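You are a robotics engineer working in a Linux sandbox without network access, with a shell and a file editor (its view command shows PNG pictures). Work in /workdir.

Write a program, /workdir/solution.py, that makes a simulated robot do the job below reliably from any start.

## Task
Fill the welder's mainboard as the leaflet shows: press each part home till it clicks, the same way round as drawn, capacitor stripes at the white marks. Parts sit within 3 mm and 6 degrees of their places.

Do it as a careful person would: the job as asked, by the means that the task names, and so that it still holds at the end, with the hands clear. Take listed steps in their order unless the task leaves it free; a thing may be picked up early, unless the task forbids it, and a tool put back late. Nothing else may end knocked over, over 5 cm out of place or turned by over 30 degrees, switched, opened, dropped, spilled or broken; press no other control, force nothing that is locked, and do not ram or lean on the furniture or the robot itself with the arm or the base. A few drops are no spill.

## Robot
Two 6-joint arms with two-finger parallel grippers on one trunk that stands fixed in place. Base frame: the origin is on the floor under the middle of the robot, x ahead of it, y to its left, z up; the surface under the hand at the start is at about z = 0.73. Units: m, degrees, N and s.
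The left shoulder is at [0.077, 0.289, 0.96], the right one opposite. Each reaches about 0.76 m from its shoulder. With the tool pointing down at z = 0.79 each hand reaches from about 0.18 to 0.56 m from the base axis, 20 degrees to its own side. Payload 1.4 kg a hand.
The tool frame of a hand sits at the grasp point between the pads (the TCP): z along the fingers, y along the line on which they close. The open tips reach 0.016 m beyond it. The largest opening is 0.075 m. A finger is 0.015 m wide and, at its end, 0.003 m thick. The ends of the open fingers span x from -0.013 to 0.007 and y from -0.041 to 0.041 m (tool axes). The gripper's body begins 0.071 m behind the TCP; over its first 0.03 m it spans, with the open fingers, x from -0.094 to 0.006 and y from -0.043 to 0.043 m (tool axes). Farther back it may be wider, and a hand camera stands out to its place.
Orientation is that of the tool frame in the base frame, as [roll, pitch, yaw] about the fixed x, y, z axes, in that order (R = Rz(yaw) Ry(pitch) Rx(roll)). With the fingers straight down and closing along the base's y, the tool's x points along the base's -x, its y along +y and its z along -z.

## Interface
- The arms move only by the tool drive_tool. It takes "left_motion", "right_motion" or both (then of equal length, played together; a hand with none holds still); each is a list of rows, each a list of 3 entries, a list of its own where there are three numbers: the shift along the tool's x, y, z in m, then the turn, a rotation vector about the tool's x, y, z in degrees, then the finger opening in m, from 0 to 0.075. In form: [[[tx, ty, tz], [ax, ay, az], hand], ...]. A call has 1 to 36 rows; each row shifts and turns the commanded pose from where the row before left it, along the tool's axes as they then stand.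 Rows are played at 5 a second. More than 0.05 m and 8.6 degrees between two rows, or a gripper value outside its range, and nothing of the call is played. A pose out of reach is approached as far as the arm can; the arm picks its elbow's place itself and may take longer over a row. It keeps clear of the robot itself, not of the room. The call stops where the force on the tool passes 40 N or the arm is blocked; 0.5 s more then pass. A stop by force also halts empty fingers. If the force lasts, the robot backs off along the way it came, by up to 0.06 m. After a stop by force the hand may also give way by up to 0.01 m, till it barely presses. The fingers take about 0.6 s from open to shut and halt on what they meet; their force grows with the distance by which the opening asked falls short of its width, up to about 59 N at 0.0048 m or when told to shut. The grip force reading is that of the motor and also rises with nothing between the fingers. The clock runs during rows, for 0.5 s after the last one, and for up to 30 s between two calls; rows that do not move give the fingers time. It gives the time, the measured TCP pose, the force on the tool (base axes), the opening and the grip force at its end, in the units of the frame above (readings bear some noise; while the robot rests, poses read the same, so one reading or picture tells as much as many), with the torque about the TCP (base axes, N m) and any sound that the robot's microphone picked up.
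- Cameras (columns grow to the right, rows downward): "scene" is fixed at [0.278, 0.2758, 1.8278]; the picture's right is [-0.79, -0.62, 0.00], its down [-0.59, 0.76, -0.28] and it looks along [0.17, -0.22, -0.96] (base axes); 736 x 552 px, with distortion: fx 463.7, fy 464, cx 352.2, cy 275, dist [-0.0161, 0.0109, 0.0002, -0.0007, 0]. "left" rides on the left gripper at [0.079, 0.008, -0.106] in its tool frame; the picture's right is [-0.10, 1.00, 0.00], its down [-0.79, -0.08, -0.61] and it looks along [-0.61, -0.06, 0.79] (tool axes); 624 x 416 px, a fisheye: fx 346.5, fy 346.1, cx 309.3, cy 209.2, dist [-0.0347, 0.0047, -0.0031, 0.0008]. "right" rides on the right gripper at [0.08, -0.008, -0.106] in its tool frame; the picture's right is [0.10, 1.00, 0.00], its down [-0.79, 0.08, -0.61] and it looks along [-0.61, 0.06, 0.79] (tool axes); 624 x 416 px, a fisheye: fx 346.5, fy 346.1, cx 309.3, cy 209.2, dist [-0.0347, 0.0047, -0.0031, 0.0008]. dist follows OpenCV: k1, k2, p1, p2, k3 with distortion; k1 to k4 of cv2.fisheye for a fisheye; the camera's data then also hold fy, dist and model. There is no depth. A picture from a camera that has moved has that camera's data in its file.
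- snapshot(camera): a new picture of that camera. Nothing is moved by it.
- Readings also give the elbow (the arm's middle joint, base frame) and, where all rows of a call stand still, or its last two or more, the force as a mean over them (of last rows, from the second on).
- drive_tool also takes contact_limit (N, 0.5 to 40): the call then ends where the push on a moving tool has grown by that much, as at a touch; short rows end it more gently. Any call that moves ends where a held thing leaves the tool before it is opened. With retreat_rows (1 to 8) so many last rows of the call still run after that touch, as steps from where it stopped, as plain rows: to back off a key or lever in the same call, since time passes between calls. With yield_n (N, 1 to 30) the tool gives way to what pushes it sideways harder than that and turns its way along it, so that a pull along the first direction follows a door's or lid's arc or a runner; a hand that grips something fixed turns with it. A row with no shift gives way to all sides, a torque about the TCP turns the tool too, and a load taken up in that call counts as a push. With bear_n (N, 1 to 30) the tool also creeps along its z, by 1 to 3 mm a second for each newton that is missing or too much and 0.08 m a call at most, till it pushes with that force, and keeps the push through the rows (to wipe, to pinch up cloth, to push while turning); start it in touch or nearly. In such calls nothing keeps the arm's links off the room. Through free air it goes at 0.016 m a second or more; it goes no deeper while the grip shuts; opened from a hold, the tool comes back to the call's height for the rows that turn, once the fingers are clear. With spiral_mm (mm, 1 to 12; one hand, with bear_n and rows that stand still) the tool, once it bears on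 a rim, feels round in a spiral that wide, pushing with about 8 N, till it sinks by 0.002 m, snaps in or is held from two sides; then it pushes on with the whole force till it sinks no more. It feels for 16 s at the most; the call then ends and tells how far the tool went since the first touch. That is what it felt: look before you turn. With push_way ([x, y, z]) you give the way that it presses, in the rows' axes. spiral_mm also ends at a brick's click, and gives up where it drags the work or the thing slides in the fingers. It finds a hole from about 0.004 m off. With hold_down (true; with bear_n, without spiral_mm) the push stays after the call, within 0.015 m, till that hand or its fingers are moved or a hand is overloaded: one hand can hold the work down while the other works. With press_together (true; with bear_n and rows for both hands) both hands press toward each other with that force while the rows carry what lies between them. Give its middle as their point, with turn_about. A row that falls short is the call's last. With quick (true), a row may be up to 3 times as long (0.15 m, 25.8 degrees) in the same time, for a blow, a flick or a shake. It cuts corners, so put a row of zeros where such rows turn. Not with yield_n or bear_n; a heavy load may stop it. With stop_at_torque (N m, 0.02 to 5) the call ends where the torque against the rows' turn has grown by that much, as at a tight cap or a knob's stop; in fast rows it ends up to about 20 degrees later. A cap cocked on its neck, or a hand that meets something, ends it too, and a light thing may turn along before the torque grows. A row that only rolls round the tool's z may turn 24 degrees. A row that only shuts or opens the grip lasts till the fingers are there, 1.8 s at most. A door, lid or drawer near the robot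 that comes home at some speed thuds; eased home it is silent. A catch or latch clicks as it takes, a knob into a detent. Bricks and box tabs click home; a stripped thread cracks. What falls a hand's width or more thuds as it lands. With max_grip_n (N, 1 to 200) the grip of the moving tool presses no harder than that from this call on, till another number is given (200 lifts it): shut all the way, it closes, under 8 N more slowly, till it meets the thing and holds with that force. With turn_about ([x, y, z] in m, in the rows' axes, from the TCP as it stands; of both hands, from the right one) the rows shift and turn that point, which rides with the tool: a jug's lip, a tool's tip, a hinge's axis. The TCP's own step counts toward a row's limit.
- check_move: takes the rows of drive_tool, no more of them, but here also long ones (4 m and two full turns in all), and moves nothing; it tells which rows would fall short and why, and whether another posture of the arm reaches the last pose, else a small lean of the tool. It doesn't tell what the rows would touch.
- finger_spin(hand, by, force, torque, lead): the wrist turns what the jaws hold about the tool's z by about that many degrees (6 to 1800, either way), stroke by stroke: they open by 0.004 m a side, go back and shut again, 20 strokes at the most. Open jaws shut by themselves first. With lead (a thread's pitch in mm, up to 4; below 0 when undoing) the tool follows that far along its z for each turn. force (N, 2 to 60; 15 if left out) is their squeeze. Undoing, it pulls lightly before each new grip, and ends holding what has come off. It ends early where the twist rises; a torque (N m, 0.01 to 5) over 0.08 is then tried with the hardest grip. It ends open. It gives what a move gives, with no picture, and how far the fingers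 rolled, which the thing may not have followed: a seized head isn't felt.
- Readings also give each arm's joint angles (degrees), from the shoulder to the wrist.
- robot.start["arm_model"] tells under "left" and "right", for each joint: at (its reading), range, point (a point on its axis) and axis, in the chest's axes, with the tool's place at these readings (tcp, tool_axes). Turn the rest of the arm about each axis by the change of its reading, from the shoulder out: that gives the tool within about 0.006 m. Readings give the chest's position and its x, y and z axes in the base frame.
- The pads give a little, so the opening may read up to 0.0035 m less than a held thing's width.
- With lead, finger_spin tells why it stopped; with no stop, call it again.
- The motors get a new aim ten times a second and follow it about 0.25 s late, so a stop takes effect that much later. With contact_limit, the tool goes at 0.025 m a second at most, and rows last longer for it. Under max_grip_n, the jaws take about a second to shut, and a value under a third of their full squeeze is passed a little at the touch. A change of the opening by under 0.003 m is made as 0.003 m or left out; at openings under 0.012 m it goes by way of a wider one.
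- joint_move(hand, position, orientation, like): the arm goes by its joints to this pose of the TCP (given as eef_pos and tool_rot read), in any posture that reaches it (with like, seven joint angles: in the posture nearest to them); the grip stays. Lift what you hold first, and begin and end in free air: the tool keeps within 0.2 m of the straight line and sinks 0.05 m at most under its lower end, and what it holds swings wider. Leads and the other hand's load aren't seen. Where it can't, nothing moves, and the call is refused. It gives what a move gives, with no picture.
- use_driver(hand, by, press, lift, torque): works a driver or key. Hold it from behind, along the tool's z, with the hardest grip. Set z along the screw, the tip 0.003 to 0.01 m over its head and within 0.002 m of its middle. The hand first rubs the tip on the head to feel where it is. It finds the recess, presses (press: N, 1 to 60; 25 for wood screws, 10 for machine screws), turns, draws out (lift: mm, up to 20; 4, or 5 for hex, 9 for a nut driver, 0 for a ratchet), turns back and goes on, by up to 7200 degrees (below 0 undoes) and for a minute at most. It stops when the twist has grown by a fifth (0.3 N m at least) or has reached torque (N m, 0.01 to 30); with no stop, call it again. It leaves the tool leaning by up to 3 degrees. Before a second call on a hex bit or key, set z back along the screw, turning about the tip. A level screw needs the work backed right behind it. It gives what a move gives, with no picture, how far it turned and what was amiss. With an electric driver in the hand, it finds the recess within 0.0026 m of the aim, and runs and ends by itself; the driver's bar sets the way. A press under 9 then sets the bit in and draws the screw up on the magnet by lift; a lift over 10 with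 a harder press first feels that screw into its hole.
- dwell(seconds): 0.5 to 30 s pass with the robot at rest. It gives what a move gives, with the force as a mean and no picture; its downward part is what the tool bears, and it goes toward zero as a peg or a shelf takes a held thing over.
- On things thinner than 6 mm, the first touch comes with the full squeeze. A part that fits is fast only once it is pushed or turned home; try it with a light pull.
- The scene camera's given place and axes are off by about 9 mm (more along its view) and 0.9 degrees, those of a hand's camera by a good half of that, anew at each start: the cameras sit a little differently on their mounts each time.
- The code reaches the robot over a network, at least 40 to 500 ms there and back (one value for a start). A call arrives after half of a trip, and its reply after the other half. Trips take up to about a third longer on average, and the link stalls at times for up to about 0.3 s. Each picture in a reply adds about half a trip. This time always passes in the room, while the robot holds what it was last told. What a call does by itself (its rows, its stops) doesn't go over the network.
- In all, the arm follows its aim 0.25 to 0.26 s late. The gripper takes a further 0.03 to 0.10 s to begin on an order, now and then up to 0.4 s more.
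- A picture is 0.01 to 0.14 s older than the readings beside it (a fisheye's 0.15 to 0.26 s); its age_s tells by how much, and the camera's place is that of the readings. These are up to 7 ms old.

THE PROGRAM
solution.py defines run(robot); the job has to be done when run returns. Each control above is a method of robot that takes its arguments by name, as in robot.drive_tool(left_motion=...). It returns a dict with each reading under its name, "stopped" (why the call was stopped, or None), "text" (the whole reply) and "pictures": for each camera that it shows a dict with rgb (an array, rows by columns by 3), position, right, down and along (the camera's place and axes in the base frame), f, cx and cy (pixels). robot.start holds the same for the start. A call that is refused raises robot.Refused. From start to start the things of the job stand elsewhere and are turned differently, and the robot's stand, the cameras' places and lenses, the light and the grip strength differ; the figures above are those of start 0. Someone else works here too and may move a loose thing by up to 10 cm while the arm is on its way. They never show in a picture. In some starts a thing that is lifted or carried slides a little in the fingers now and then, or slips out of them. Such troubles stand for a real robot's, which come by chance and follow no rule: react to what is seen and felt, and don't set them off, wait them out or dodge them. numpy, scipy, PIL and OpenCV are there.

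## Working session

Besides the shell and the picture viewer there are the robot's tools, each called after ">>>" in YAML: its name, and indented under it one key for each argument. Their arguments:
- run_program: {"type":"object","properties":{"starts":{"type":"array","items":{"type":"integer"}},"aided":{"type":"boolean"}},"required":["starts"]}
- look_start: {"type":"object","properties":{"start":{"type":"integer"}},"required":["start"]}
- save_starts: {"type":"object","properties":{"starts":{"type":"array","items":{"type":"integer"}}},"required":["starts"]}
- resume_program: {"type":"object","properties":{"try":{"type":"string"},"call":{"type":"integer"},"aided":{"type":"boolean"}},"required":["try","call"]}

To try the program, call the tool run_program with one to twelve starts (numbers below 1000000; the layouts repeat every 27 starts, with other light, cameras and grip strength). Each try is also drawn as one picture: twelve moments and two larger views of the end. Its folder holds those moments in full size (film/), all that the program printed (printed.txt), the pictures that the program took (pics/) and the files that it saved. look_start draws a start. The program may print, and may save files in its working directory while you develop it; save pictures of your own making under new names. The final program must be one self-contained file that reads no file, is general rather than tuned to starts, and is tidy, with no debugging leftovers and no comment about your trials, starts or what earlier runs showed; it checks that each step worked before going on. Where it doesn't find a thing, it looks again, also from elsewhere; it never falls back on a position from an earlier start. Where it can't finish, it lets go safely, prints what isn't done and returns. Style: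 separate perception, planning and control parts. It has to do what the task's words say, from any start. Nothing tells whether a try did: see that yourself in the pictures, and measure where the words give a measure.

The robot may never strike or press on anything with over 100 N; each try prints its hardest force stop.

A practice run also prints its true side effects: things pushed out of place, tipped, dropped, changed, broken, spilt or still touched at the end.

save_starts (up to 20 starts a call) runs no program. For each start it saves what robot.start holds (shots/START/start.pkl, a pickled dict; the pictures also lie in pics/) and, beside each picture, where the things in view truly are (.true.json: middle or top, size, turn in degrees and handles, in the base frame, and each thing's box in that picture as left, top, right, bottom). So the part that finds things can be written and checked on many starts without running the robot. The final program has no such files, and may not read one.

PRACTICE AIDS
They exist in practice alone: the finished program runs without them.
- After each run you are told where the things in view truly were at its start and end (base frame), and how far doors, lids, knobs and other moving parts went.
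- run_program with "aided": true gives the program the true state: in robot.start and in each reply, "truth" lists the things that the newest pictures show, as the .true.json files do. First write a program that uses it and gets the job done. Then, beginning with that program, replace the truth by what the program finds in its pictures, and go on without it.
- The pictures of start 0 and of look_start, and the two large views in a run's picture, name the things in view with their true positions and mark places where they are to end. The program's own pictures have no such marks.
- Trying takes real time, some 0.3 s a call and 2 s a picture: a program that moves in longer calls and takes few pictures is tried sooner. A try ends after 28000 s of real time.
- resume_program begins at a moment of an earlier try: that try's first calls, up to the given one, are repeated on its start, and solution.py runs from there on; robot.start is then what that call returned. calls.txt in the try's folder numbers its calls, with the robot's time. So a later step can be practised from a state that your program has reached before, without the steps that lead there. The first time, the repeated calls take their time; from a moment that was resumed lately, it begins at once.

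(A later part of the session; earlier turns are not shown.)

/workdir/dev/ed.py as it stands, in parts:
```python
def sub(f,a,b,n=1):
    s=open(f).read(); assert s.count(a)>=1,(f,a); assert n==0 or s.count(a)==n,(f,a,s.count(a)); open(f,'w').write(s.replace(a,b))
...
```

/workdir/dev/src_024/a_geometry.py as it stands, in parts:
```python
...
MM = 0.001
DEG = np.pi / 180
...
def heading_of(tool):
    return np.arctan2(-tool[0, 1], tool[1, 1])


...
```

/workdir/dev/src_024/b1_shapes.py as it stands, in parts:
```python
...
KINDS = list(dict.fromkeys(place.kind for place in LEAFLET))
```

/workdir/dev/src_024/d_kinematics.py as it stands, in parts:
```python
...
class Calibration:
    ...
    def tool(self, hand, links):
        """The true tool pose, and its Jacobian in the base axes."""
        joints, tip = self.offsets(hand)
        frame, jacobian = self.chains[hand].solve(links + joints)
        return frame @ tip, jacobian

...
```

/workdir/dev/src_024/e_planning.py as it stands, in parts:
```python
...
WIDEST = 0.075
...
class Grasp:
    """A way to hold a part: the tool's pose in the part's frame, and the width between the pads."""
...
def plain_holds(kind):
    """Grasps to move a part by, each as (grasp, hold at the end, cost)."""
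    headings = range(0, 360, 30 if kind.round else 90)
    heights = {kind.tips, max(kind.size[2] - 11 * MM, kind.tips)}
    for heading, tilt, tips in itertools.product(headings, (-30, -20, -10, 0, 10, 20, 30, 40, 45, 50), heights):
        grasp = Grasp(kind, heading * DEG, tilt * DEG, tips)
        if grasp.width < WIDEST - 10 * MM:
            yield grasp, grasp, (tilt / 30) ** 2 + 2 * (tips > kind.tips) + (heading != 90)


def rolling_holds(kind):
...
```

```bash
cd /workdir/dev; cat src/g_job.py
```

```text
# --------------------------------------------------------------------- Job

TRAVEL, APPROACH, CREEP = 35 * MM, 12 * MM, 4 * MM
# Tool poses on the left side, as x, y, z, yaw and tilt.
PARKED = (0.32, 0.46, 0.96, 0, 0)
BOARD_VIEWS = ((0.36, 0.2, 0.96, -22, 14), (0.5, 0.1, 0.92, 0, 15))
TABLE_VIEWS = ((0.5, 0.3, 0.94, 0, 8), (0.49, 0.47, 0.94, 0, 8), (0.33, 0.46, 0.95, 0, 0), (0.34, 0.27, 0.95, 0, 0))
OTHER_VIEWS = ((0.33, 0.08, 0.95, 0, 0), (0.46, 0.05, 0.94, 0, 5), (0.43, 0.2, 0.95, -25, 8), (0.42, 0.38, 0.96, 25, 5))
MOUNT_VIEWS = ((TABLE_VIEWS[3], BOARD_VIEWS[0]), (OTHER_VIEWS[0], TABLE_VIEWS[3]))
AIM_LEEWAY = np.array([1.2 * MM, 1.2 * MM, 2.5 * MM, 1.3 * DEG, 1.3 * DEG, 0.6 * DEG])
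GRASP_LEEWAY = np.array([1.8 * MM, 1.8 * MM, 1.3 * MM, 2 * DEG, 2 * DEG, 2 * DEG])
# How far from its corner, along and across, a part may seem to be when it is truly there.
CORNER_LEEWAY = np.array([2.5, 5.0]) * MM
# Newtons down and toward the corner, and degrees of pitch, as a part is pressed home.
PRESSES = ((13, 1, 0), (19, 0, 0), (25, 0, 0), (30, 0, 0), (26, 0, -4), (28, 0, 8), (30, 0, -4))
PAD_GIVE = 0.7 * MM
ROUNDS = 16


def station(hand, view):
    x, y, z, yaw, tilt = view
    return tool_pose((x, SIDES[hand] * y, z), SIDES[hand] * yaw * DEG, tilt * DEG)


def pinched(kind, grip):
    """The nearest pose in the tool's frame in which a part lies squarely between the pads."""
    along = grip[:3, 2 if kind.round else np.argmax(np.abs(grip[1, :3]))]
    wanted = along * ([1, 0, 1] if kind.round else [0, 1, 0])
    rotation = turn(np.cross(along, wanted / np.linalg.norm(wanted))) @ grip[:3, :3]
    return pose(apply(grip, kind.middle) * [1, 0, 1] - rotation @ kind.middle, rotation)


class Dropped(Exception):
    """The part has left the fingers."""


class Worker:
    """One arm with its camera, and the part that it holds.

    taken is that part's pose in the tool's frame as it was grasped or has slid to since; grip, as it was last seen.
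    """

    def __init__(self, robot, planner, hand):
        self.hand, self.planner, self.calibration, self.scene = hand, planner, planner.calibration, planner.scene
        self.arm = Arm(robot, hand, self.calibration)
        self.eye = Eye(robot, self.arm)
        self.kind = self.grip = self.taken = None
        self.like = ""  #dev

    def carry_level(self):
        return (TABLE if self.scene.board is None else self.scene.table()) + BOARD_HEIGHT + CARRY_HEIGHT

    def rise(self):
        """Straight up, till the fingers and what they hold are above everything."""
        arm = self.arm
        for _ in range(3):
            tool = arm.tool()
            lowest = apply(self.part(), self.kind.outline)[:, 2].min() if self.kind else tool[2, 3] - 16 * MM
            if lowest < self.carry_level() - 10 * MM:
                with contextlib.suppress(Halted):
                    arm.glide((shifted(tool, UP * (self.carry_level() - lowest)), APPROACH))
        arm.correction = HERE
        arm.regain_step()

    def cross(self, goal, *legs):
        """Move the tool over everything to a goal; a wide turn goes by the middle of the two postures."""
        arm, way = self.arm, [goal]
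        self.rise()
        if angle_between(arm.tool(), goal) > 60 * DEG:
            middle = arm.tool((arm.links + self.planner.posture(self.hand, goal)[0]) / 2)
            way.insert(0, at_height(middle, max(arm.tool()[2, 3], goal[2, 3]) + 15 * MM))
        self.check_hold()
        arm.glide(*[(stage, TRAVEL) for stage in way], *legs)
        self.check_hold()

    def travel(self, spot):
        """Go to a station; False if the arm is stopped on the way."""
        try:
            self.cross(station(self.hand, spot))
        except Halted:
            return False
        return True

    def settle_eye(self):
        """Find the camera's place on the hand, from one pair of stations or else from another."""
        fits = []
        for spots in MOUNT_VIEWS:
            views = []
            for opening, spot in zip((WIDEST, 0), spots):
                self.arm.jaw = opening
                self.travel(spot)
                views.append(self.eye.look())
            fits.append(find_mount(*views))
            say("mount", self.hand, round(float(fits[-1].likeness), 2), mmdeg(step_between(self.eye.nominal, fits[-1].frame)))  #dev
            if fits[-1].likeness > 0.55:
                break
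        self.eye.mount = max(fits, key=lambda fit: fit.likeness).frame

    def survey(self, spots):
        """Look from these stations, to place the board and the parts."""
        arm, eye, scene = self.arm, self.eye, self.scene
        self.rise()
        arm.jaw = 0
        for spot in filter(self.travel, spots):
            view = eye.look()
            if self.calibration.board is None:
                scene.board = view.guess_board()
            self.sight_board(view, view.fit_board(scene, rough=True))
            if self.calibration.board is not None:
                scene.place_stand(view.paper_votes(scene))
                if spot not in BOARD_VIEWS:
                    Search(view, scene).run()

    def sight_board(self, view, fit):
        """Learn the arm's errors from the board's fit in a view."""
        seen = inverse(view.mount) @ fit.frame
        if fit.likeness > 0.55 and self.calibration.sight(self.hand, self.arm.links, seen, fit.information):
            self.scene.move_board(self.calibration.board)
            view.hold(self.arm.tool(), view.mount)

    def approach(self, pick):
        """Go over a part and look; False if things have changed since the plan was made."""
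        scene, item = self.scene, pick.item
        self.rise()
        self.arm.jaw = WIDEST
        lookout = self.planner.lookout(pick)
        self.cross(at_height(lookout, self.carry_level() + 16 * MM), (lookout, APPROACH))
        view = self.eye.look()
        self.sight_board(view, view.fit_board(scene))
        before = item.frame
        new = Search(view, scene).run()
        say("look", item in scene.loose, item.frame is not before, [(i.kind.name, i.frame[:3, 3].round(3)) for i in new], mmdeg(pose_error(before, item.frame)), round(float(item.likeness), 2))  #dev
        return (item in scene.loose and np.linalg.norm(item.frame[:3, 3] - before[:3, 3]) < 12 * MM
                and all(np.linalg.norm(other.centre() - item.centre()) > 0.12 for other in new))

    def sight_part(self, pick):
        """Correct a part's pose from close by; False if it isn't seen there."""
        view, item = self.eye.look(), pick.item
        prior = spread((3, 3, 0.3 if pick.grasp.flat else 2), (0.5, 0.5, 2))
        fit = view.fit_item(item, view.scenery(self.scene, item), prior, reach=14)
        note("down", kind=item.kind.name, frame=fit.frame, height=self.arm.tool()[2, 3] - item.frame[2, 3])  #dev
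        say("down", mmdeg(pose_error(self.arm.tool(), item.frame @ pick.grasp.tool)), mmdeg(pose_error(item.frame, fit.frame)), round(float(fit.likeness), 2))  #dev
        if fit.likeness > 0.4:
            item.frame = upright(fit.frame[:3, 3], yaw_of(fit.frame))
        return fit.likeness > 0.4

    def close_in(self, pick, height):
        """Bring the open fingers to this height over their grasp, by sight; False if they don't get there."""
        arm, item, grasp = self.arm, pick.item, pick.grasp
        item.frame = item.squared()
        goal = shifted(item.frame @ grasp.tool, UP * height)
        arm.glide((shifted(goal, UP * 4 * MM), 8 * MM))
        if grasp.flat and not height:
            # The fingers end at the table, so a light touch tells its height.
            arm.creep(shifted(goal, -6 * MM * UP))
            item.frame = at_height(item.frame, arm.tool()[2, 3] - grasp.tool[2, 3] + grasp.tips)
        if not self.sight_part(pick):
            return False
        goal = shifted(item.frame @ grasp.tool, UP * height)
        for _ in range(4):
            if not arm.steer(goal, GRASP_LEEWAY * [1, 1, 6 if height else 1, 1, 1, 1]):
                break
        return np.linalg.norm(pose_error(arm.tool(), goal)[:2 if height else 3]) < 5 * MM

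    def pick(self, plan):
        """Take hold of a part that the hand has approached; False if the fingers don't get it."""
        arm, item, grasp = self.arm, plan.pick.item, plan.pick.grasp
        opening = grasp.width + 2 * plan.pick.gap
        arm.jaw = min(opening, WIDEST)
        above = item.kind.size[2] + 22 * MM - grasp.tool[2, 3]
        if not (self.close_in(plan.pick, above) and self.close_in(plan.pick, 0)):
            return False
        grip = pinched(item.kind, inverse(arm.tool()) @ item.frame)
        arm.set_jaw(0)
        say("shut", round(arm.opening / MM, 1), round(grasp.width / MM, 1), mmdeg(pose_error(arm.tool(), item.frame @ grasp.tool)))  #dev
        held = (grasp.width - 5 * MM if plan.place else 2 * MM) < arm.opening < grasp.width + 3 * MM
        if not held or self.crosswise(item, grasp):
            arm.set_jaw(opening)
            return False
        if grasp.flat and plan.place:
            item.frame = arm.tool() @ grip
            self.sight_part(plan.pick)
            grip = pinched(item.kind, inverse(arm.tool()) @ item.frame)
        self.scene.loose.remove(item)
        arm.sounds.clear()
        self.kind, self.grip, self.taken = item.kind, grip, grip
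        note("taken", kind=item.kind.name, taken=self.taken)  #dev
        return True

    def crosswise(self, item, grasp):
        """The cover looks square; if the fingers find it a quarter turn off, correct its pose and say so."""
        mean = COVER.size[:2].mean()
        if item.kind is not COVER or (self.arm.opening + PAD_GIVE > mean) == (grasp.width > mean):
            return False
        say("crosswise")  #dev
        item.frame = min((item.frame @ upright(0, quarter * DEG) for quarter in (-90, 90)),
                         key=lambda frame: angle_between(frame, self.scene.board))
        return True

    def clicked(self):
        return self.arm.sounds[-1:] == ["snap"]

    def check_hold(self):
        if self.kind and self.arm.opening < 2 * MM:
            raise Dropped

    def part(self):
        return self.arm.tool() @ self.grip

    def move_part(self, goal, pace):
        self.arm.glide((goal @ inverse(self.grip), pace))
        self.check_hold()

    def carry(self, goal):
        self.cross(at_height(goal, self.carry_level()) @ inverse(self.grip))

    def let_go(self, opening):
        if self.kind:
            self.scene.sought = Item(self.kind, self.part())
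        self.kind = self.grip = self.taken = None
        with contextlib.suppress(Halted):
            self.arm.set_jaw(opening)
        self.rise()

    def set_down(self, plan):
        """Stand the held part on the table; one that is rolled on the way has to be looked for afterwards."""
        arm, release = self.arm, plan.pick.release
        rolled = release is not plan.pick.grasp
        if rolled:
            self.kind, self.grip = release.kind, inverse(release.tool)
        self.carry(plan.spot)
        if not rolled:
            self.find_held(self.eye.look())
        with contextlib.suppress(Halted):
            self.move_part(shifted(plan.spot, UP * 14 * MM), APPROACH)
            for _ in range(2):
                arm.steer(shifted(plan.spot, UP * 10 * MM) @ inverse(self.grip), 1.5 * GRASP_LEEWAY)
            arm.creep(shifted(plan.spot, -3 * MM * UP) @ inverse(self.grip))
            arm.bear(self.grip[:3, 3], -4 * UP, -UP, rows=3)
            arm.relax()
        self.check_hold()
        part = self.part()
        say("set down", mmdeg(pose_error(plan.spot, part)), self.like, arm.reply[self.hand + "_force"])  #dev
        if part[2, 3] > plan.spot[2, 3] + 20 * MM:
            raise Halted
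        if not rolled:
            frame = upright((*part[:2, 3], self.scene.table()), yaw_of(part))
            self.scene.loose.append(Item(self.kind, frame, plan.pick.item.stray))
        self.let_go(release.width + 2 * plan.drop.gap)

    def observe(self, learn=False):
        """Find the held part and the board in a new picture, and correct the arm's pose; False without the board."""
        arm, scene = self.arm, self.scene
        self.check_hold()
        view = self.eye.look()
        held = [Body(self.kind.pieces, view.mount @ self.grip)]
        board = view.fit_board(scene, extra=held)
        if board.likeness < 0.45:
            board = max(board, view.fit_board(scene, True, held), key=lambda fit: fit.likeness)
        if board.likeness > 0.35:
            arm.correction = HERE
            if learn:
                self.sight_board(view, board)
            arm.correction = scene.board @ inverse(board.frame) @ view.mount @ inverse(arm.tool())
        view.hold(arm.tool(), view.mount)
        self.find_held(view)
        note("observe", kind=KINDS.index(self.kind), part=view.mount @ self.grip, board=board.frame, filled=[LEAFLET.index(p) for p in scene.filled], grip=self.taken, sboard=scene.board)  #dev
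        self.like = f"b{board.likeness:.2f} " + self.like  #dev
        return board.likeness > 0.35

    def find_held(self, view):
        fit, slid = view.find_held(self.kind, self.taken, self.scene)
        self.grip = inverse(view.mount) @ fit.frame
        self.like = f"p{fit.likeness:.2f} {step_between(self.taken, self.grip)[2] / MM:.1f}" + f" SLIP {mmdeg(step_between(self.taken, self.grip))}" * slid  #dev
        if slid:
            self.taken = pinched(self.kind, self.grip)

    def seat_error(self, place, point=np.zeros(3)):
        """How far a point of the held part is from where it belongs, in the board's axes."""
        return apply(inverse(self.scene.board @ place.seat) @ self.part(), point) - point

    def report(self, tag, place, entry):  #dev
        say(tag.ljust(6), (self.seat_error(place, entry.corner) / MM).round(1), (step_between(self.scene.board @ place.seat, self.part())[3:] / DEG).round(1), self.like, "SNAP" * self.clicked(), f"F{self.arm.reply[self.hand + '_force'][2]}" * (tag[0] == "F"))  #dev
        self.like = ""  #dev

    def touch_down(self, place, entry):
        """Set the part's low corner down inside the socket; False if the board isn't seen."""
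        arm, goal = self.arm, self.scene.board @ place.seat @ entry.frame
        for height, pace in ((20 * MM, APPROACH), (8 * MM, CREEP)):
            self.move_part(shifted(goal, UP * height + [2 * MM, 0, 0]), pace)
            seen = self.observe()
            self.report("hover", place, entry)  #dev
        if not seen:
            return False
        for _ in range(5):
            if not arm.nudge(self.grip, goal, 5 * MM, AIM_LEEWAY):
                break
        self.report("aim", place, entry)  #dev
        corner = apply(self.grip, entry.corner)
        arm.lower(corner, self.part()[2, 3] - goal[2, 3] + 2 * MM)
        arm.bear(corner, -2.5 * UP, -UP, rows=2)
        self.report("touch", place, entry)  #dev
        return True

    def sweep(self, place, entry):
        """Slide the part's low corner along both walls into the socket's corner; False if it isn't there."""
        arm, seat = self.arm, self.scene.board @ place.seat
        ways = [seat[:3, axis] * entry.sweep[axis] for axis in (1, 0) if entry.sweep[axis]]
        if not ways or self.clicked():
            return True
        for force, down in ((4.5, 3.3), (7, 4.3)):
            for way in ways:
                goal = shifted(arm.tool(), way * (way @ seat[:3, :3] @ entry.short))
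                push = force * way + 1.5 * (sum(ways) - way) * (way is not ways[0]) - down * UP
                arm.bear(apply(self.grip, entry.corner), push, way - 0.5 * UP, goal)
            self.observe()
            self.report("sweep", place, entry)  #dev
            beyond = (self.seat_error(place, entry.corner) * entry.sweep)[:2] / CORNER_LEEWAY
            if beyond.min() > -0.5 or beyond.max() > 1:
                break
        return beyond.max() < 1 and beyond.min() > -1.5

    def press(self, place, entry):
        """Right the part in its corner and press it home, harder and harder and at last rocking, till it clicks."""
        arm, seat, foot = self.arm, self.scene.board @ place.seat, self.grip[:3, 3]
        aside = seat[:3, :3] @ entry.sweep
        righted = turned(self.part(), entry.corner, pose_error(self.part(), seat)[3:])
        arm.bear(foot, -6 * UP + 2.5 * aside, -UP, righted @ inverse(self.grip), rows=8)
        self.report("F6", place, entry)  #dev
        for force, share, pitch in PRESSES:
            if self.clicked() or np.abs(self.seat_error(place)[:2]).max() > (7 + 0.4 * force) * MM:
                break
            self.check_hold()
            rocked = turned(arm.tool(), foot, seat[:3, 0] * pitch * DEG)
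            with contextlib.suppress(Halted):
                arm.bear(foot, -force * UP + share * aside, -UP, rocked if pitch else None)
            self.report(f"F{force:.0f}", place, entry)  #dev
        arm.relax()

    def seat(self, place, entry):
        """One try at a socket; a part that springs out again is pressed once more."""
        with contextlib.suppress(Halted):
            if self.touch_down(place, entry) and self.sweep(place, entry):
                self.press(place, entry)
        with contextlib.suppress(Halted):
            if self.arm.sounds[-2:] == ["snap", "pop"]:
                self.press(place, entry)
        return self.clicked()

    def insert(self, plan):
        """Bring the held part home and let go of it; False if it is still in the hand."""
        place, taken = plan.place, self.taken
        self.carry(self.scene.board @ place.seat)
        for attempt in range(len(ENTRIES)):
            self.observe(learn=not attempt)
            slid = step_between(taken, self.taken)
            if np.linalg.norm(slid[:3]) > 8 * MM or np.linalg.norm(slid[3:]) > 8 * DEG:
                say("regrasp", self.like)  #dev
                break
            if self.seat(place, Entry(place.kind, plan.side, attempt)):
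                say("RESULT", place.label, attempt)  #dev
                self.let_go(plan.pick.grasp.width + 2 * plan.drop.gap)
                if not self.clicked():
                    raise Dropped
                self.scene.filled.append(place)
                return True
            self.observe()  #dev
            self.report("end", place, Entry(place.kind, plan.side, attempt))  #dev
            self.rise()
        return False


class Job:
    """The whole task: which hand does what, and what is tried after a mishap."""

    def __init__(self, robot):
        self.robot, self.scene = robot, Scene()
        self.planner = Planner(Calibration({hand: Chain(robot.start, hand) for hand in SIDES}), self.scene)
        self.workers = {hand: Worker(robot, self.planner, hand) for hand in SIDES}
        self.active = None

    def park(self):
        if self.active:
            self.active.travel(PARKED)

    def use(self, hand):
        """Only one arm at a time is over the table; a stop of one resets the command of the other."""
        worker = self.workers[hand]
        if worker is not self.active:
            self.park()
            self.active, worker.arm.in_step = worker, False
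        return worker

    def begin(self):
        """Survey the table; False if the board isn't found."""
        for hand, worker in self.workers.items():
            worker.arm.jump(worker.arm.reach(station(hand, PARKED))[0])
        for spots in (BOARD_VIEWS + TABLE_VIEWS, OTHER_VIEWS + BOARD_VIEWS + TABLE_VIEWS):
            for hand in reversed(SIDES):
                self.use(hand).settle_eye()
                self.use(hand).survey(spots)
            say("missing", {kind.name: self.scene.missing(kind) for kind in KINDS if self.scene.missing(kind)})  #dev
            note("layout", board=self.scene.board, loose=[(KINDS.index(i.kind), i.frame) for i in self.scene.loose])  #dev
            if self.planner.calibration.board is not None:
                return True
        return False

    def search(self, kinds):
        """Look round, first where the part in work was last, till all parts of these kinds are found."""
        last = self.scene.sought.frame[:2, 3]
        for hand in sorted(SIDES, key=lambda hand: -SIDES[hand] * last[1]):
            ahead = last * [1, SIDES[hand]] - [0.08, 0]
            for spot in sorted(TABLE_VIEWS + OTHER_VIEWS, key=lambda spot: np.linalg.norm(spot[:2] - ahead)):
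                if all(self.scene.missing(kind) <= 0 for kind in kinds):
                    return
                self.use(hand).survey([spot])
                say("search", hand, spot, [(i.kind.name, i.frame[:3, 3].round(3), round(yaw_of(i.frame) / DEG), round(float(i.likeness), 2)) for i in self.scene.loose if i.stray])  #dev

    def choose(self, place):
        """The next plan for this place; if there is none, the parts round about are looked at afresh."""
        scene = self.scene
        self.search([place.kind])
        plan = self.planner.plan(place)
        for item in scene.items(place.kind) if plan is None else ():
            scene.sought = item
            scene.loose = [other for other in scene.loose if np.linalg.norm(other.centre() - item.centre()) > 0.15]
            self.search(KINDS)
        return plan or self.planner.plan(place) or self.planner.clearing(place)

    def carry_out(self, plan):
        """Follow a plan; True if it ends with the part home."""
        worker = self.use(plan.pick.hand)
        self.scene.sought = plan.pick.item
        if not worker.approach(plan.pick):
            return False
        self.planner.failed.append(plan.pick)
        if not worker.pick(plan):
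            return False
        if plan.place is None:
            self.planner.failed.pop()
            worker.set_down(plan)
        elif worker.insert(plan):
            return True
        else:
            say("RESULT", plan.place.label, "put back")  #dev
            worker.set_down(self.planner.put_back(plan))
        return False

    def free_hand(self, plan):
        """After a mishap: stand what the hand still holds on the table, open it and lift it."""
        worker = self.workers[plan.pick.hand]
        if worker.kind:
            with contextlib.suppress(Dropped, Halted):
                worker.check_hold()
                worker.set_down(self.planner.put_back(plan) if plan.place else plan)
        worker.let_go(max(worker.arm.jaw, plan.pick.grasp.width + 2 * plan.pick.gap))

    def fill(self, place):
        """Bring a part into this place; False if that fails in every round."""
        scene, idle = self.scene, 0
        if place.kind is COVER and scene.filled != LEAFLET[:LEAFLET.index(place)]:
            return False
        self.planner.failed.clear()
        scene.sought = Item(place.kind, scene.board)
        for _ in range(ROUNDS):
            plan = self.choose(place)
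            if plan is None:
                say("RESULT", place.label, "no plan")  #dev
                idle += 1
                if idle == 2:
                    break
                continue
            say("PLAN", place.label, plan.pick.hand, "tilt", round(tilt_of(plan.pick.grasp.tool) / DEG), "side", plan.side, "cost", round(plan.cost, 1), plan.pick.item.frame[:3, 3].round(3), "" if plan.place else f"DETOUR {plan.pick.item.kind.name} h{heading_of(plan.pick.item.frame @ plan.pick.grasp.tool) / DEG:.0f} -> {plan.pick.release.kind.name} {plan.spot[:2, 3].round(2)} h{heading_of(plan.spot @ plan.pick.release.tool) / DEG:.0f} t{tilt_of(plan.pick.release.tool) / DEG:.0f}")  #dev
            try:
                if self.carry_out(plan):
                    return True
            except (Dropped, Halted, self.robot.Refused):
                say("RESULT", place.label, "mishap", _tb.format_exc().split("\n")[-2])  #dev
                scene.dropped.add(plan.pick.item.kind.base)
                self.free_hand(plan)
            except Exception:
                self.free_hand(plan)
                raise
        return False


def run(robot):
    job = Job(robot)
    try:
        if job.begin():
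            for place in LEAFLET:
                job.fill(place)
        job.park()
    except Exception as error:
        print(_tb.format_exc())  #dev
        print(f"Stopped early: {error!r}")
    undone = [place.label for place in LEAFLET if place not in job.scene.filled]
    print("Not seated: " + ", ".join(undone) if undone else "All parts are seated.")
```

```bash
cd /workdir/dev; cat src/b0_solids.py; cat pl7.py; cat logs.py; cat log.py; cat dv.py; cat dv_f.py; ls ../runs | tail -15; grep -n "L1" -A6 ../runs/024_start81/say.txt | head -80
```

```text
# ------------------------------------------------------------------ Shapes

class Shape:
    """Convex solids, each given as (corner points in mm, colour[, smooth axis]).

    The faces of a solid that look the same way form a patch of one colour;
    a round solid is one patch all round its smooth axis.
    """

    def __init__(self, solids, scale=1.0):
        self.planes, self.patches, self.hulls, colours, facings, axes = [], [], [], [], [], []
        for corners, colour, *smooth in solids:
            corners = np.asarray(corners, float) * scale * MM
            hull = ConvexHull(corners)
            planes = hull.equations[np.unique(hull.equations.round(5), axis=0, return_index=True)[1]]
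            axis = np.argmax(np.abs(planes[:, :3]) * [1, 1.01, 1.02], axis=1)
            side = 2 * axis + (planes[np.arange(len(planes)), axis] < 0)
            if smooth:
                side[axis != smooth[0]] = 6
            sides, patch = np.unique(side, return_inverse=True)
            self.planes.append(planes)
            self.patches.append(patch + len(colours))
            self.hulls.append(corners[hull.simplices])
            colours += [FIN_SHADE if colour == BRASS and s != 4 else colour for s in sides]
            facings += [planes[side == s, :3].mean(axis=0) for s in sides]
            axes += [np.eye(3)[smooth[0]] if s == 6 else np.zeros(3) for s in sides]
        self.colours = np.array(colours, np.float32)
        self.facings, self.axes = np.array(facings), np.array(axes)
        outlines = [edge_points(triangles, 40 * MM) for triangles in self.hulls]
        self.outline = np.vstack(outlines)
        self.starts = np.cumsum([0] + [len(points) for points in outlines[:-1]])

    def normals(self, eye):
        """The way each patch faces; a round one faces the eye."""
        across = eye - self.axes * (self.axes @ eye)[:, None]
        across /= np.linalg.norm(across, axis=1, keepdims=True) + 1e-9
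        return np.where(self.axes.any(axis=1, keepdims=True), across, self.facings)

    def skin(self, spacing):
        return np.vstack([edge_points(triangles, spacing) for triangles in self.hulls])


def edge_points(triangles, spacing):
    """Points along the edges of triangles, no farther apart than the spacing."""
    a, b = triangles.reshape(-1, 3), np.roll(triangles, 1, axis=1).reshape(-1, 3)
    counts = np.ceil(np.linalg.norm(b - a, axis=1) / spacing).astype(int)
    edge = np.repeat(np.arange(len(a)), counts + 1)
    share = np.concatenate([np.linspace(0, 1, count + 1) for count in counts])
    return np.unique((a[edge] + (b - a)[edge] * share[:, None]).round(6), axis=0)


def block(x, y, length, width, low, high, colour, bevel=0.0):
    half = np.array([length, width, high - low]) / 2
    signs = np.array(list(itertools.product((-1, 1), repeat=3)))
    insets = bevel * (1 - np.eye(3)) if bevel else np.zeros((1, 3))
    corners = np.vstack([signs * (half - inset) for inset in insets])
    return corners + [x, y, (low + high) / 2], colour


def circle(radius, count=20):
    angles = np.arange(count) * 2 * np.pi / count
    return radius * np.c_[np.cos(angles), np.sin(angles)]


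def post(x, y, levels, colour, count=20):
    """Upright round solid through (height, diameter) levels."""
    rings = [np.c_[circle(size / 2, count) + [x, y], np.full(count, z)] for z, size in levels]
    return np.vstack(rings), colour, 2


def rod(start, end, z, diameter, colour):
    """Round solid lying along x."""
    ring = circle(diameter / 2, 16) + [0, z]
    return np.vstack([np.c_[np.full(16, x), ring] for x in (start, end)]), colour, 0


def walls(x, y, length, width, thick, low, high, colour):
    """Four walls round an opening of this length and width."""
    return ([block(x + s * (length + thick) / 2, y, thick, width, low, high, colour) for s in (-1, 1)]
            + [block(x, y + s * (width + thick) / 2, length + 2 * thick, thick, low, high, colour)
               for s in (-1, 1)])


def collar(x, y, bore, thick, high, colour, count=16):
    inner, outer = circle(bore / 2, count), circle(bore / 2 + thick, count)
    pieces = [np.vstack([inner[[k - 1, k]], outer[[k - 1, k]]]) + [x, y] for k in range(count)]
    return [(np.vstack([np.c_[piece, np.full(4, z)] for z in (0, high)]), colour, 2) for piece in pieces]


def row(count, pitch):
    return (np.arange(count) - (count - 1) / 2) * pitch
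from logs import *
import time
for run in sys.argv[1:]:
    st,L,V=views(run)
    lay=[(n,k) for t,n,k in L if t=='layout'][0]; sc=Scene(); sc.board=lay[1]['board']
    for i,v in enumerate(V):
        if v['n']>lay[0]: break
        w=mkview(st,v); fit=w.fit_board(sc,rough=True)
        if fit.likeness<.5: continue
        w.hold(sc.board@inverse(fit.frame)@w.mount,w.mount); sc.place_stand(w.paper_votes(sc))
        if i%6>1: Search(w,sc).run()
    miss={k.name:sc.missing(k) for k in KINDS if sc.missing(k)}
    pl=Planner(Calibration({h:Chain(st,h) for h in SIDES}),sc); out=[]
    for place in LEAFLET:
        for _ in range(4):
            p=pl.plan(place) or pl.clearing(place)
            if p is None: out.append(place.label+':NONE'); break
            if p.place is None:
                out.append(f'{place.label}:det{p.cost:.0f}'); p.pick.item.frame=p.spot; continue
            if p.cost>5: out.append(f'{place.label}:{p.pick.hand[0]}{tilt_of(p.pick.grasp.tool)/DEG:.0f}/{p.cost:.0f}')
            sc.loose.remove(p.pick.item); sc.filled.append(place); break
    print(run,miss,*out,flush=True)
from lib import *
import os
def views(run):
    st,L=load(run); out=[]
    P=[p for p in sorted(glob.glob(f'/workdir/runs/{run}/pics/*.png'),key=lambda p:int(os.path.basename(p).split('_')[0])) if not os.path.basename(p).startswith('000')]
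    calls={n:k for t,n,k in L if t=='call'}; shots=[n for n in calls if calls[n]['name']=='snapshot']
    P=P[len(P)-len(shots):]; files=dict(zip(shots,P))
    for t,n,k in L:
        if t=='view' and n in files: out.append(dict(k,n=n,run=run,file=files[n]))
    return st,L,out
def mkview(st,v,tool=None,mount=None,_c={}):
    h=v['hand']; key=(v['run'],h)
    if key not in _c: _c[key]=(Lens(st['pictures'][h]),Gripper(h))
    lens,g=_c[key]
    return View(lens,np.ascontiguousarray(cv2.imread(v['file'])[:,:,::-1]),v['tool'] if tool is None else tool,v['mount'] if mount is None else mount,g.pieces(v['opening']))
def up(a): return np.clip(a,0,255).astype(np.uint8)[::-1,::-1,::-1]


import pickle as _pk, time as _time, traceback as _tb
_LOG=[]; _N=[0]
def note(tag,**k): _LOG.append((tag,_N[0],k))
_TXT=[]
np.set_printoptions(suppress=True,linewidth=200,legacy='1.25') if int(np.__version__[0])>1 else np.set_printoptions(suppress=True,linewidth=200)
def mmdeg(error): return (error * np.repeat([1 / MM, 1 / DEG], 3)).round(1)
def say(*a):
    _TXT.append(f'{_N[0]:4d} '+' '.join(map(str,a)))
    with open('say.txt','a') as f: f.write(_TXT[-1]+'\n')
class _Rec:
    def __init__(s,robot): s.r=robot; s.start=robot.start; s.Refused=robot.Refused
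    def __getattr__(s,name):
        def call(**k):
            rep=getattr(s.r,name)(**k); _N[0]+=1
            note('call',name=name,args=k,reply={a:({c:{x:y for x,y in p.items() if x!='rgb'} for c,p in b.items()} if a=='pictures' and b else b) for a,b in rep.items()})
            return rep
        return call
_view=Eye.view
def _v(s,data):
    v=_view(s,data); v.n=_N[0]; note('view',hand=s.arm.hand,tool=s.arm.tool(),mount=s.mount,opening=s.arm.opening,links=s.arm.links,joints=s.arm.joints,command=s.arm.command); return v
Eye.view=_v
_run=run
def run(robot):
    t=_time.process_time()
    try: _run(_Rec(robot))
    finally:
        _pk.dump((robot.start,_LOG),open('log.pkl','wb')); print('cpu',round(_time.process_time()-t),' '.join(l.split('RESULT')[1].strip().replace(' ',':') for l in _TXT if 'RESULT' in l and not l.endswith(' 0')))


_fill = Job.fill
def _limited(self, place):
    if _N[0] > 1250:
        return False
    return _fill(self, place)
Job.fill = _limited
ROUNDS = 9

ROUNDS=7
def run(robot):
    job=Job(robot); job.begin()
    for place in LEAFLET[:3]: job.fill(place)
    job.park()
023_start66
023_start84
023_start9
024_start59
024_start81
024_start82
024_start83
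024_start85
024_start88
024_start89
024_start90
024_start94
024_start95
024_start97
024_start98
214: 462 PLAN L1 right tilt 40 side 0 cost 3.9 [ 0.661 -0.186  0.729] DETOUR choke h-1 -> choke [ 0.56 -0.32] h1 t40
215- 464 look True True [] [-0.2  2.4  0.2  0.2 -2.6  0.4] 0.62
216- 466 down [ -1.5   1.1 -24.   -0.1   0.1   0.1] [ 0.5 -0.6 -0.8  0.5 -1.6  0.5] 0.63
217- 469 down [ 1.7 -1.3 -1.1  0.  -0.3 -0.1] [-0.3  1.1 -0.2  0.1 -1.   0.1] 0.64
218- 470 shut 0.0 37.0 [-0.6 -0.1 -2.5 -0.1  0.3 -0. ]
219: 471 PLAN L1 right tilt 40 side 0 cost 6.9 [ 0.661 -0.183  0.728] DETOUR choke h0 -> choke [ 0.56 -0.32] h1 t40
220- 474 look False False [] [0. 0. 0. 0. 0. 0.] 0.62
221- 477 search right (0.5, 0.3, 0.94, 0, 8) [('choke/2', array([ 0.7  , -0.186,  0.728]), 85, 0.78)]
222- 479 search right (0.5, 0.3, 0.94, 0, 8) [('choke/2', array([ 0.702, -0.187,  0.728]), 86, 0.82)]
223: 479 RESULT L1 no plan
224- 481 search right (0.5, 0.3, 0.94, 0, 8) [('choke/2', array([ 0.701, -0.187,  0.728]), 84, 0.8)]
225: 481 RESULT L1 no plan
226- 481 PLAN T1 right tilt 40 side 1 cost 2.0 [ 0.535 -0.226  0.727] 
227- 483 look True True [] [ 0.7 -0.3  0.3  0.2 -1.3 -0.2] 0.95
228- 485 down [ -1.1  -1.  -41.8   0.1   0.4  -0.1] [ 0.6  0.2 -0.6  0.1 -0.3 -0.1] 0.94
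229- 487 down [-0.3 -0.6 -2.7  0.1  0.  -0.2] [-1.1 -0.3  0.4  0.  -0.2 -0.2] 0.94
230- 490 shut 43.5 44.0 [-0.7 -0.1 -0.2  0.2 -0.1  0.1]
231- 495 hover  [-2.2 -7.5 19.7] [-6.9  4.2  0.4] b0.79 p0.89 0.2  
```

```bash
cd /workdir/dev; python3 - <<'E'
from ed import *
sub('src/e_planning.py','''        grasp = Grasp(kind, heading * DEG, tilt * DEG, tips)
        if grasp.width < WIDEST - 10 * MM:
            yield''','''        grasp = Grasp(kind, heading * DEG, tilt * DEG, tips)
        # A grasp high up would slip off a part that narrows there.
        gripped = np.ptp(kind.outline[kind.outline[:, 2] > tips + 3 * MM] @ grasp.tool[:3, 1])
        if grasp.width < WIDEST - 10 * MM and (tips == kind.tips or gripped > grasp.width - 4 * MM):
            yield''')
E
cat lib.py | head -30; cat > pl8.py <<'E'
from logs import *
for k in KINDS:
    for s in k.stances:
        hs=sorted({(round(heading_of(g.tool)/DEG)%180,round(g.tips/MM)) for g,_,c in plain_holds(s)})
        print(s.name,(s.size/MM).round(),hs if len(hs)<6 else sorted({h[1] for h in hs}))
E
python3 pl8.py
```

```text
import glob,pickle,sys
for _f in sorted(glob.glob('/workdir/dev/src/*.py')): exec(compile(open(_f).read(),_f,'exec'))
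from data import *
np.set_printoptions(precision=2,suppress=True,linewidth=220)
def mmdeg(error): return (error * np.repeat([1 / MM, 1 / DEG], 3)).round(1)
fuse [38. 10. 10.] [(0, 1), (90, 1)]
cover [56. 54. 24.] [(0, 5), (0, 13), (90, 5), (90, 13)]
cover/0 [56. 22. 54.] [(0, 17), (0, 43), (90, 17), (90, 43)]
cover/1 [54. 22. 56.] [(0, 18), (0, 45), (90, 18), (90, 45)]
cover/2 [56. 22. 54.] [(0, 17), (0, 43), (90, 17), (90, 43)]
cover/3 [54. 22. 56.] [(0, 18), (0, 45), (90, 18), (90, 45)]
cover/4 [56. 54. 22.] [(0, 1), (0, 11), (90, 1), (90, 11)]
bridge [34. 28. 19.] [(0, 10), (90, 10)]
bridge/0 [33. 20. 27.] [(0, 1), (0, 16), (90, 1), (90, 16)]
bridge/1 [27. 20. 33.] [(0, 7), (0, 22), (90, 7), (90, 22)]
bridge/2 [33. 20. 27.] [(0, 1), (0, 16), (90, 1), (90, 16)]
bridge/3 [27. 20. 33.] [(0, 7), (0, 22), (90, 7), (90, 22)]
bridge/4 [33. 27. 20.] [(0, 1), (0, 9), (90, 1), (90, 9)]
relay [30. 24. 34.] [(0, 12), (0, 23), (90, 12), (90, 23)]
relay/0 [30. 33. 24.] [(0, 1), (0, 13), (90, 1), (90, 13)]
relay/1 [24. 33. 30.] [(0, 5), (0, 19), (90, 5), (90, 19)]
relay/2 [30. 33. 24.] [(0, 1), (0, 13), (90, 1), (90, 13)]
relay/3 [24. 33. 30.] [(0, 5), (0, 19), (90, 5), (90, 19)]
relay/4 [30. 24. 33.] [(0, 1), (0, 22), (90, 1), (90, 22)]
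terminal_4 [43. 19. 23.] [(0, 10), (0, 12), (90, 10), (90, 12)]
terminal_4/0 [43. 23. 19.] [(0, 1), (0, 8), (90, 1), (90, 8)]
terminal_4/1 [19. 23. 43.] [(0, 11), (0, 32), (90, 11), (90, 32)]
terminal_4/2 [43. 23. 19.] [(0, 1), (0, 8), (90, 1), (90, 8)]
terminal_4/3 [19. 23. 43.] [(0, 11), (0, 32), (90, 11), (90, 32)]
terminal_4/4 [43. 19. 24.] [(0, 1), (0, 13), (90, 1), (90, 13)]
terminal_2 [23. 19. 23.] [(0, 10), (0, 12), (90, 10), (90, 12)]
terminal_2/0 [23. 23. 19.] [(0, 1), (0, 8), (90, 1), (90, 8)]
terminal_2/1 [19. 23. 23.] [(0, 1), (0, 12), (90, 1), (90, 12)]
terminal_2/2 [23. 23. 19.] [(0, 1), (0, 8), (90, 1), (90, 8)]
terminal_2/3 [19. 23. 23.] [(0, 1), (0, 12), (90, 1), (90, 12)]
terminal_2/4 [23. 19. 24.] [(0, 1), (0, 13), (90, 1), (90, 13)]
snubber [40. 19. 34.] [(0, 11), (0, 23), (90, 11), (90, 23)]
snubber/0 [40. 34. 18.] [(0, 1), (0, 7), (90, 1), (90, 7)]
snubber/1 [18. 34. 40.] [(0, 10), (0, 29), (90, 10), (90, 29)]
snubber/2 [40. 34. 18.] [(0, 1), (0, 7), (90, 1), (90, 7)]
snubber/3 [18. 34. 40.] [(0, 10), (0, 29), (90, 10), (90, 29)]
snubber/4 [40. 18. 34.] [(0, 1), (0, 23), (90, 1), (90, 23)]
heat_sink [32. 20. 36.] [(0, 9), (0, 25), (90, 9), (90, 25)]
heat_sink/0 [32. 36. 20.] [(0, 1), (0, 9), (90, 1), (90, 9)]
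heat_sink/1 [20. 36. 32.] [(0, 6), (0, 21), (90, 6), (90, 21)]
heat_sink/2 [32. 36. 20.] [(0, 1), (0, 9), (90, 1), (90, 9)]
heat_sink/3 [20. 36. 32.] [(0, 6), (0, 21), (90, 6), (90, 21)]
heat_sink/4 [32. 20. 36.] [(0, 6), (0, 25), (90, 6), (90, 25)]
card [54. 13. 44.] [(0, 12), (90, 12), (90, 33)]
card/0 [54. 44. 13.] [(0, 1), (0, 2), (90, 1), (90, 2)]
card/1 [21. 43. 54.] [(0, 17), (0, 43), (90, 17)]
card/2 [54. 43. 13.] [(0, 1), (90, 1), (90, 2)]
card/3 [21. 43. 54.] [(0, 17), (0, 43), (90, 17)]
choke [37. 22. 46.] [(0, 15), (90, 15)]
choke/0 [35. 44. 21.] [(0, 1), (90, 1), (90, 10)]
choke/1 [21. 44. 35.] [(0, 7), (90, 7), (90, 24)]
choke/2 [35. 44. 21.] [(0, 1), (90, 1), (90, 10)]
choke/3 [21. 44. 35.] [(0, 7), (90, 7), (90, 24)]
choke/4 [35. 21. 44.] [(0, 7), (0, 33), (90, 7), (90, 33)]
transformer [44. 36. 43.] [(0, 13), (90, 13), (90, 32)]
transformer/0 [44. 42. 35.] [(0, 7), (0, 24), (90, 7), (90, 24)]
transformer/1 [35. 42. 44.] [(0, 12), (0, 33), (90, 12), (90, 33)]
transformer/2 [44. 42. 35.] [(0, 7), (0, 24), (90, 7), (90, 24)]
transformer/3 [35. 42. 44.] [(0, 12), (0, 33), (90, 12), (90, 33)]
transformer/4 [44. 35. 42.] [(0, 7), (0, 31), (90, 7), (90, 31)]
capacitor [35. 35. 50.] [20, 39]
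capacitor/0 [34. 49. 35.] [(0, 7), (0, 24), (90, 7)]
capacitor/1 [34. 49. 34.] [(0, 7), (0, 23), (90, 7)]
capacitor/2 [35. 49. 34.] [(0, 7), (0, 23), (90, 7)]
capacitor/3 [34. 49. 34.] [(0, 7), (0, 23), (90, 7)]
capacitor/4 [34. 49. 35.] [(0, 7), (0, 24), (90, 7)]
capacitor/5 [34. 49. 34.] [(0, 7), (0, 23), (90, 7)]
capacitor/6 [35. 49. 34.] [(0, 7), (0, 23), (90, 7)]
capacitor/7 [34. 49. 34.] [(0, 7), (0, 23), (90, 7)]
capacitor/8 [34. 35. 49.] [7, 38]
```

```bash
cd /workdir/dev; time python3 pl7.py 024_start81 024_start82 024_start83; grep -h "L1" ../runs/*/say.txt | grep PLAN | awk '{print $4,$5,$6,$9,$10,$11,$12,$13,$14,$15,$16,$17,$18,$19,$20,$21,$22,$23,$24}' | sort -k5 -n | tail -20
```

```text
024_start81 {'snubber': 1, 'card': 1} F2:det1 K1:l30/6 C6:NONE Q2:r35/6 G2:NONE L1:r35/9
024_start82 {'fuse': -1, 'terminal_4': 1, 'terminal_2': 1, 'snubber': 1, 'capacitor': 1} X1:NONE X2:NONE C6:NONE Q2:r25/8 T1:r35/7 C1:NONE
024_start83 {'terminal_4': 1} F2:l-5/9 K2:det3 K1:det9 X1:NONE T1:det5
right tilt 40 cost 3.5 [ 0.561 -0.28 0.724]          
right tilt 40 cost 3.9 [ 0.661 -0.186 0.729] DETOUR choke h-1 -> choke [ 0.56 -0.32] h1 t40
right tilt 40 cost 3.9 [ 0.663 -0.187 0.73 ] DETOUR choke h-1 -> choke [ 0.56 -0.32] h1
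right tilt 20 cost 4.0 [ 0.587 -0.267 0.727] DETOUR choke h-68 -> choke [ 0.56 -0.2 ] h-63
right tilt 30 cost 4.2 [ 0.606 -0.227 0.72 ] DETOUR        
right tilt 20 cost 4.3 [ 0.556 -0.2 0.724] DETOUR choke/0 h-71 -> choke/0 [ 0.56 -0.4 ] h-60
right tilt 35 cost 4.5 [ 0.601 -0.23 0.725]          
right tilt 35 cost 4.7 [ 0.559 -0.242 0.729]          
right tilt 40 cost 5.0 [ 0.56 -0.28 0.725]          
right tilt 20 cost 6.1 [ 0.589 -0.266 0.728] DETOUR choke h22 -> choke [ 0.56 -0.2 ] h2
right tilt 40 cost 6.9 [ 0.661 -0.183 0.728] DETOUR choke h0 -> choke [ 0.56 -0.32] h1 t40
right tilt 50 cost 8.0 [ 0.62 -0.263 0.727] DETOUR         
right tilt 30 cost 9.5 [ 0.586 -0.27 0.729] DETOUR choke h22 -> choke [ 0.56 -0.2 ] h2
right tilt 30 cost 10.9 [ 0.598 -0.232 0.725]          
right tilt 40 cost 10.9 [ 0.586 -0.271 0.728] DETOUR choke h-67 -> choke [ 0.56 -0.2 ] h-63
right tilt 20 cost 11.3 [ 0.588 -0.27 0.725] DETOUR choke h24 -> choke [ 0.56 -0.2 ] h2
right tilt 30 cost 13.7 [ 0.589 -0.267 0.726] DETOUR choke h22 -> choke [ 0.56 -0.2 ] h2
right tilt 40 cost 15.4 [ 0.588 -0.269 0.725] DETOUR choke h26 -> choke [ 0.56 -0.2 ] h2
right tilt 20 cost 16.7 [ 0.591 -0.269 0.724] DETOUR choke h26 -> choke [ 0.56 -0.2 ] h2
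right tilt 30 cost 16.7 [ 0.587 -0.27 0.727] DETOUR choke h-66 -> choke [ 0.56 -0.2 ] h-63
real	1m29.788s
user	1m35.474s
sys	0m0.519s
```

```bash
cd /workdir/runs; grep -h missing 024_*/say.txt; for r in 024_*; do echo $r $(grep RESULT $r/say.txt | grep -v ' 0$' | awk '{$1="";$2="";print}' | tr '\n' ';'); done; awk '/PLAN C5/{p=1} /PLAN C6/{p=0} p' 024_start88/say.txt
```

```text
  41 missing {}
  43 missing {}
  43 missing {}
  45 missing {}
  41 missing {'fuse': -1}
  43 missing {}
  43 missing {}
  41 missing {}
  41 missing {}
  41 missing {}
  41 missing {}
  41 missing {}
024_start59
024_start81 L1 no plan; L1 no plan;
024_start82
024_start83
024_start85 F1 2;
024_start88 C5 put back; C5 put back; C4 mishap <run_path>.Dropped;
024_start89
024_start90
024_start94 C5 1;
024_start95
024_start97
024_start98 F2 2;
 275 PLAN C5 left tilt 20 side -1 cost 0.0 [ 0.351 -0.099  0.729] 
 280 look True True [('fuse', array([0.41 , 0.137, 0.725])), ('fuse', array([0.408, 0.08 , 0.725]))] [ 2.3  1.4 -0.3  1.6 -0.   1.8] 0.79
 282 down [ -0.9  -1.6 -31.9  -0.2   0.1  -0.2] [-0.2 -0.2  0.5 -0.1  0.3  0.5] 0.78
 286 down [ 0.3 -1.5 -1.8 -0.3 -0.2  0. ] [ 0.1  0.1 -1.1 -0.1 -0.2 -0.1] 0.86
 291 shut 39.1 40.0 [-1.5 -1.1 -1.4 -0.1  0.1 -0.3]
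 296 hover  [ 3.1 -2.8 25.2] [-9.6 -2.8  0.5] b0.67 p0.75 0.3  
 298 hover  [ 3.6 -4.4 12.9] [-10.4  -3.9  -0.3] b0.66 p0.79 0.6  
 299 aim    [ 4.  -5.1  6.4] [-10.7  -3.7  -0.2]   
 301 touch  [ 3.4 -6.8  3.3] [-10.9  -3.6  -0.1]   
 304 sweep  [-2.7  1.7 -0.2] [-10.7  -5.   -1. ] b0.60 p0.73 0.5  
 305 end    [-2.9  1.8 -0.5] [-10.6  -5.2  -1.3] b0.58 p0.73 0.5  
 309 hover  [ 2.7 -5.7 25.9] [-9.9 -3.   0.7] b0.68 p0.78 0.4  
 311 hover  [ 4.2 -5.2 12. ] [-9.8 -4.1 -0.4] b0.65 p0.79 0.6  
 314 aim    [ 5.7 -6.   9. ] [-10.1  -4.4   0. ]   
 316 touch  [ 6.2 -7.7  3. ] [-10.4  -4.2  -0.1]   
 319 sweep  [-2.9  2.  -0.5] [-10.1  -5.3  -1.1] b0.59 p0.72 0.5  
 320 end    [-2.9  2.  -0.7] [-10.1  -5.5  -1.3] b0.58 p0.72 0.5  
 324 hover  [ 1.9  0.2 27.6] [-10.   -2.9   0.5] b0.67 p0.76 0.3  
 326 hover  [ 2.9 -0.9 12.5] [-9.7 -4.1 -0.5] b0.67 p0.75 0.5  
 327 aim    [ 3.6 -1.3  7.7] [-9.9 -4.1 -0.3]   
 329 touch  [ 3.2 -3.1  2.3] [-10.4  -3.8  -0.2]   
 332 sweep  [-2.6  1.9 -0.4] [-10.   -5.2  -1.7] b0.58 p0.72 0.5  
 333 end    [-2.8  1.9 -0.6] [-10.   -5.2  -1.6] b0.58 p0.72 0.5  
 334 RESULT C5 put back
 342 set down [-0.8  0.3 -0.6  0.  -0.1  0.2] p0.81 -0.1 [-0.5, 0.7, 0.3]
 344 PLAN C5 left tilt 15 side -1 cost 1.6 [0.439 0.28  0.725] 
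 346 look True True [] [-1.   1.   0.1 -0.   0.8  0. ] 0.71
 348 down [  0.3  -0.5 -31.7   0.3   0.4  -0.1] [ 0.1  0.8 -0.2 -0.  -0.   0.5] 0.65
 350 down [-0.   1.5 -3.8  0.1  0.2  0.3] [ 0.9 -1.3 -0.1 -0.  -1.3 -0.9] 0.9
 354 shut 39.1 40.0 [ 0.3 -1.7 -0.1 -0.5  0.3 -0.3]
 359 hover  [ 3.9 -1.4 23.3] [-9.6 -3.7  0.9] b0.68 p0.81 0.7  
 361 hover  [ 3.3 -3.3 13.1] [-10.3  -4.3  -0.5] b0.65 p0.81 0.5  
 363 aim    [ 4.4 -3.6  9.2] [-10.2  -4.   -0. ]   
 365 touch  [ 3.8 -5.4  2.8] [-10.8  -3.8  -0. ]   
 368 sweep  [-2.8  1.6  0.4] [-10.6  -4.6  -1.4] b0.60 p0.78 0.4  
 369 end    [-2.6  1.6  0.5] [-10.6  -4.6  -1.4] b0.59 p0.78 0.4  
 373 hover  [ 1.7 -4.1 26. ] [-9.9 -2.9  0.4] b0.67 p0.80 0.8  
 375 hover  [ 4.2 -3.  11.3] [-9.4 -4.1  0. ] b0.67 p0.81 0.5  
 376 aim    [ 5.3 -5.1 10.4] [-9.7 -4.   0.3]   
 378 touch  [ 4.1 -8.   3.4] [-10.6  -3.6   0.3]   
 381 sweep  [-3.   1.5  0.5] [-10.3  -4.4  -1.1] b0.60 p0.79 0.4  
 382 end    [-2.8  1.5  0.4] [-10.3  -4.5  -1. ] b0.59 p0.78 0.4  
 386 hover  [ 0.1 -2.8 27.1] [-10.1  -2.6   0.5] b0.68 p0.83 0.1  
 388 hover  [ 4.1  0.9 14.1] [-9.8 -4.4 -0.4] b0.66 p0.80 0.5  
 389 aim    [4.6 0.6 9.2] [-9.9 -4.3  0.2]   
 391 touch  [ 2.4 -0.1  3.2] [-10.4  -4.    0.5]   
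 394 sweep  [-2.8  1.7  0.4] [-10.7  -4.8  -1.3] b0.60 p0.78 0.4  
 395 end    [-2.9  1.6  0.2] [-10.7  -5.   -1.3] b0.60 p0.78 0.4  
 396 RESULT C5 put back
 403 set down [-1.5 -1.6 -0.5  0.1  0.5 -0.2] p0.81 -4.3 [-0.5, 1.1, 2.4]
 405 PLAN C5 left tilt 25 side -1 cost 3.1 [0.438 0.278 0.725] 
 407 look True True [] [ 1.2  1.  -0.7 -0.4  0.8  0. ] 0.7
 409 down [ -0.3   1.1 -31.9   0.1  -0.    0.1] [ 0.6  0.2 -0.2 -0.1 -0.2  0. ] 0.67
 411 down [ 0.5  0.6 -3.8  0.1  0.2  0.2] [ 0.1 -0.4  0.1 -0.3 -0.4 -0.8] 0.86
 413 shut 39.1 40.0 [-0.3 -1.5  0.1 -0.1  0.3 -0.3]
 418 hover  [ 4.5 -3.4 24.9] [-9.9 -3.2 -0.5] b0.66 p0.79 0.2  
 420 hover  [ 3.4 -4.2 13. ] [-10.4  -4.2   0.3] b0.63 p0.81 0.5  
 423 aim    [ 4.3 -4.4  8. ] [-10.4  -3.6  -0. ]   
 425 touch  [ 3.4 -6.   2.9] [-10.9  -3.4  -0. ]   
 428 sweep  [-0.4  1.6  1.2] [-10.7  -4.1  -0.9] b0.64 p0.78 0.1  
 429 F6     [0.8 1.7 0.7] [0.  0.3 0. ]   F2.6
 430 F13    [ 1.6 -0.  -2.8] [-0.2  0.3 -0.1]   F15.5
 431 heard  snap
 431 F19    [ 1.9 -2.1 -6. ] [-0.6  0.1 -0.3]  SNAP F22.3
 433 RESULT C5 0
```

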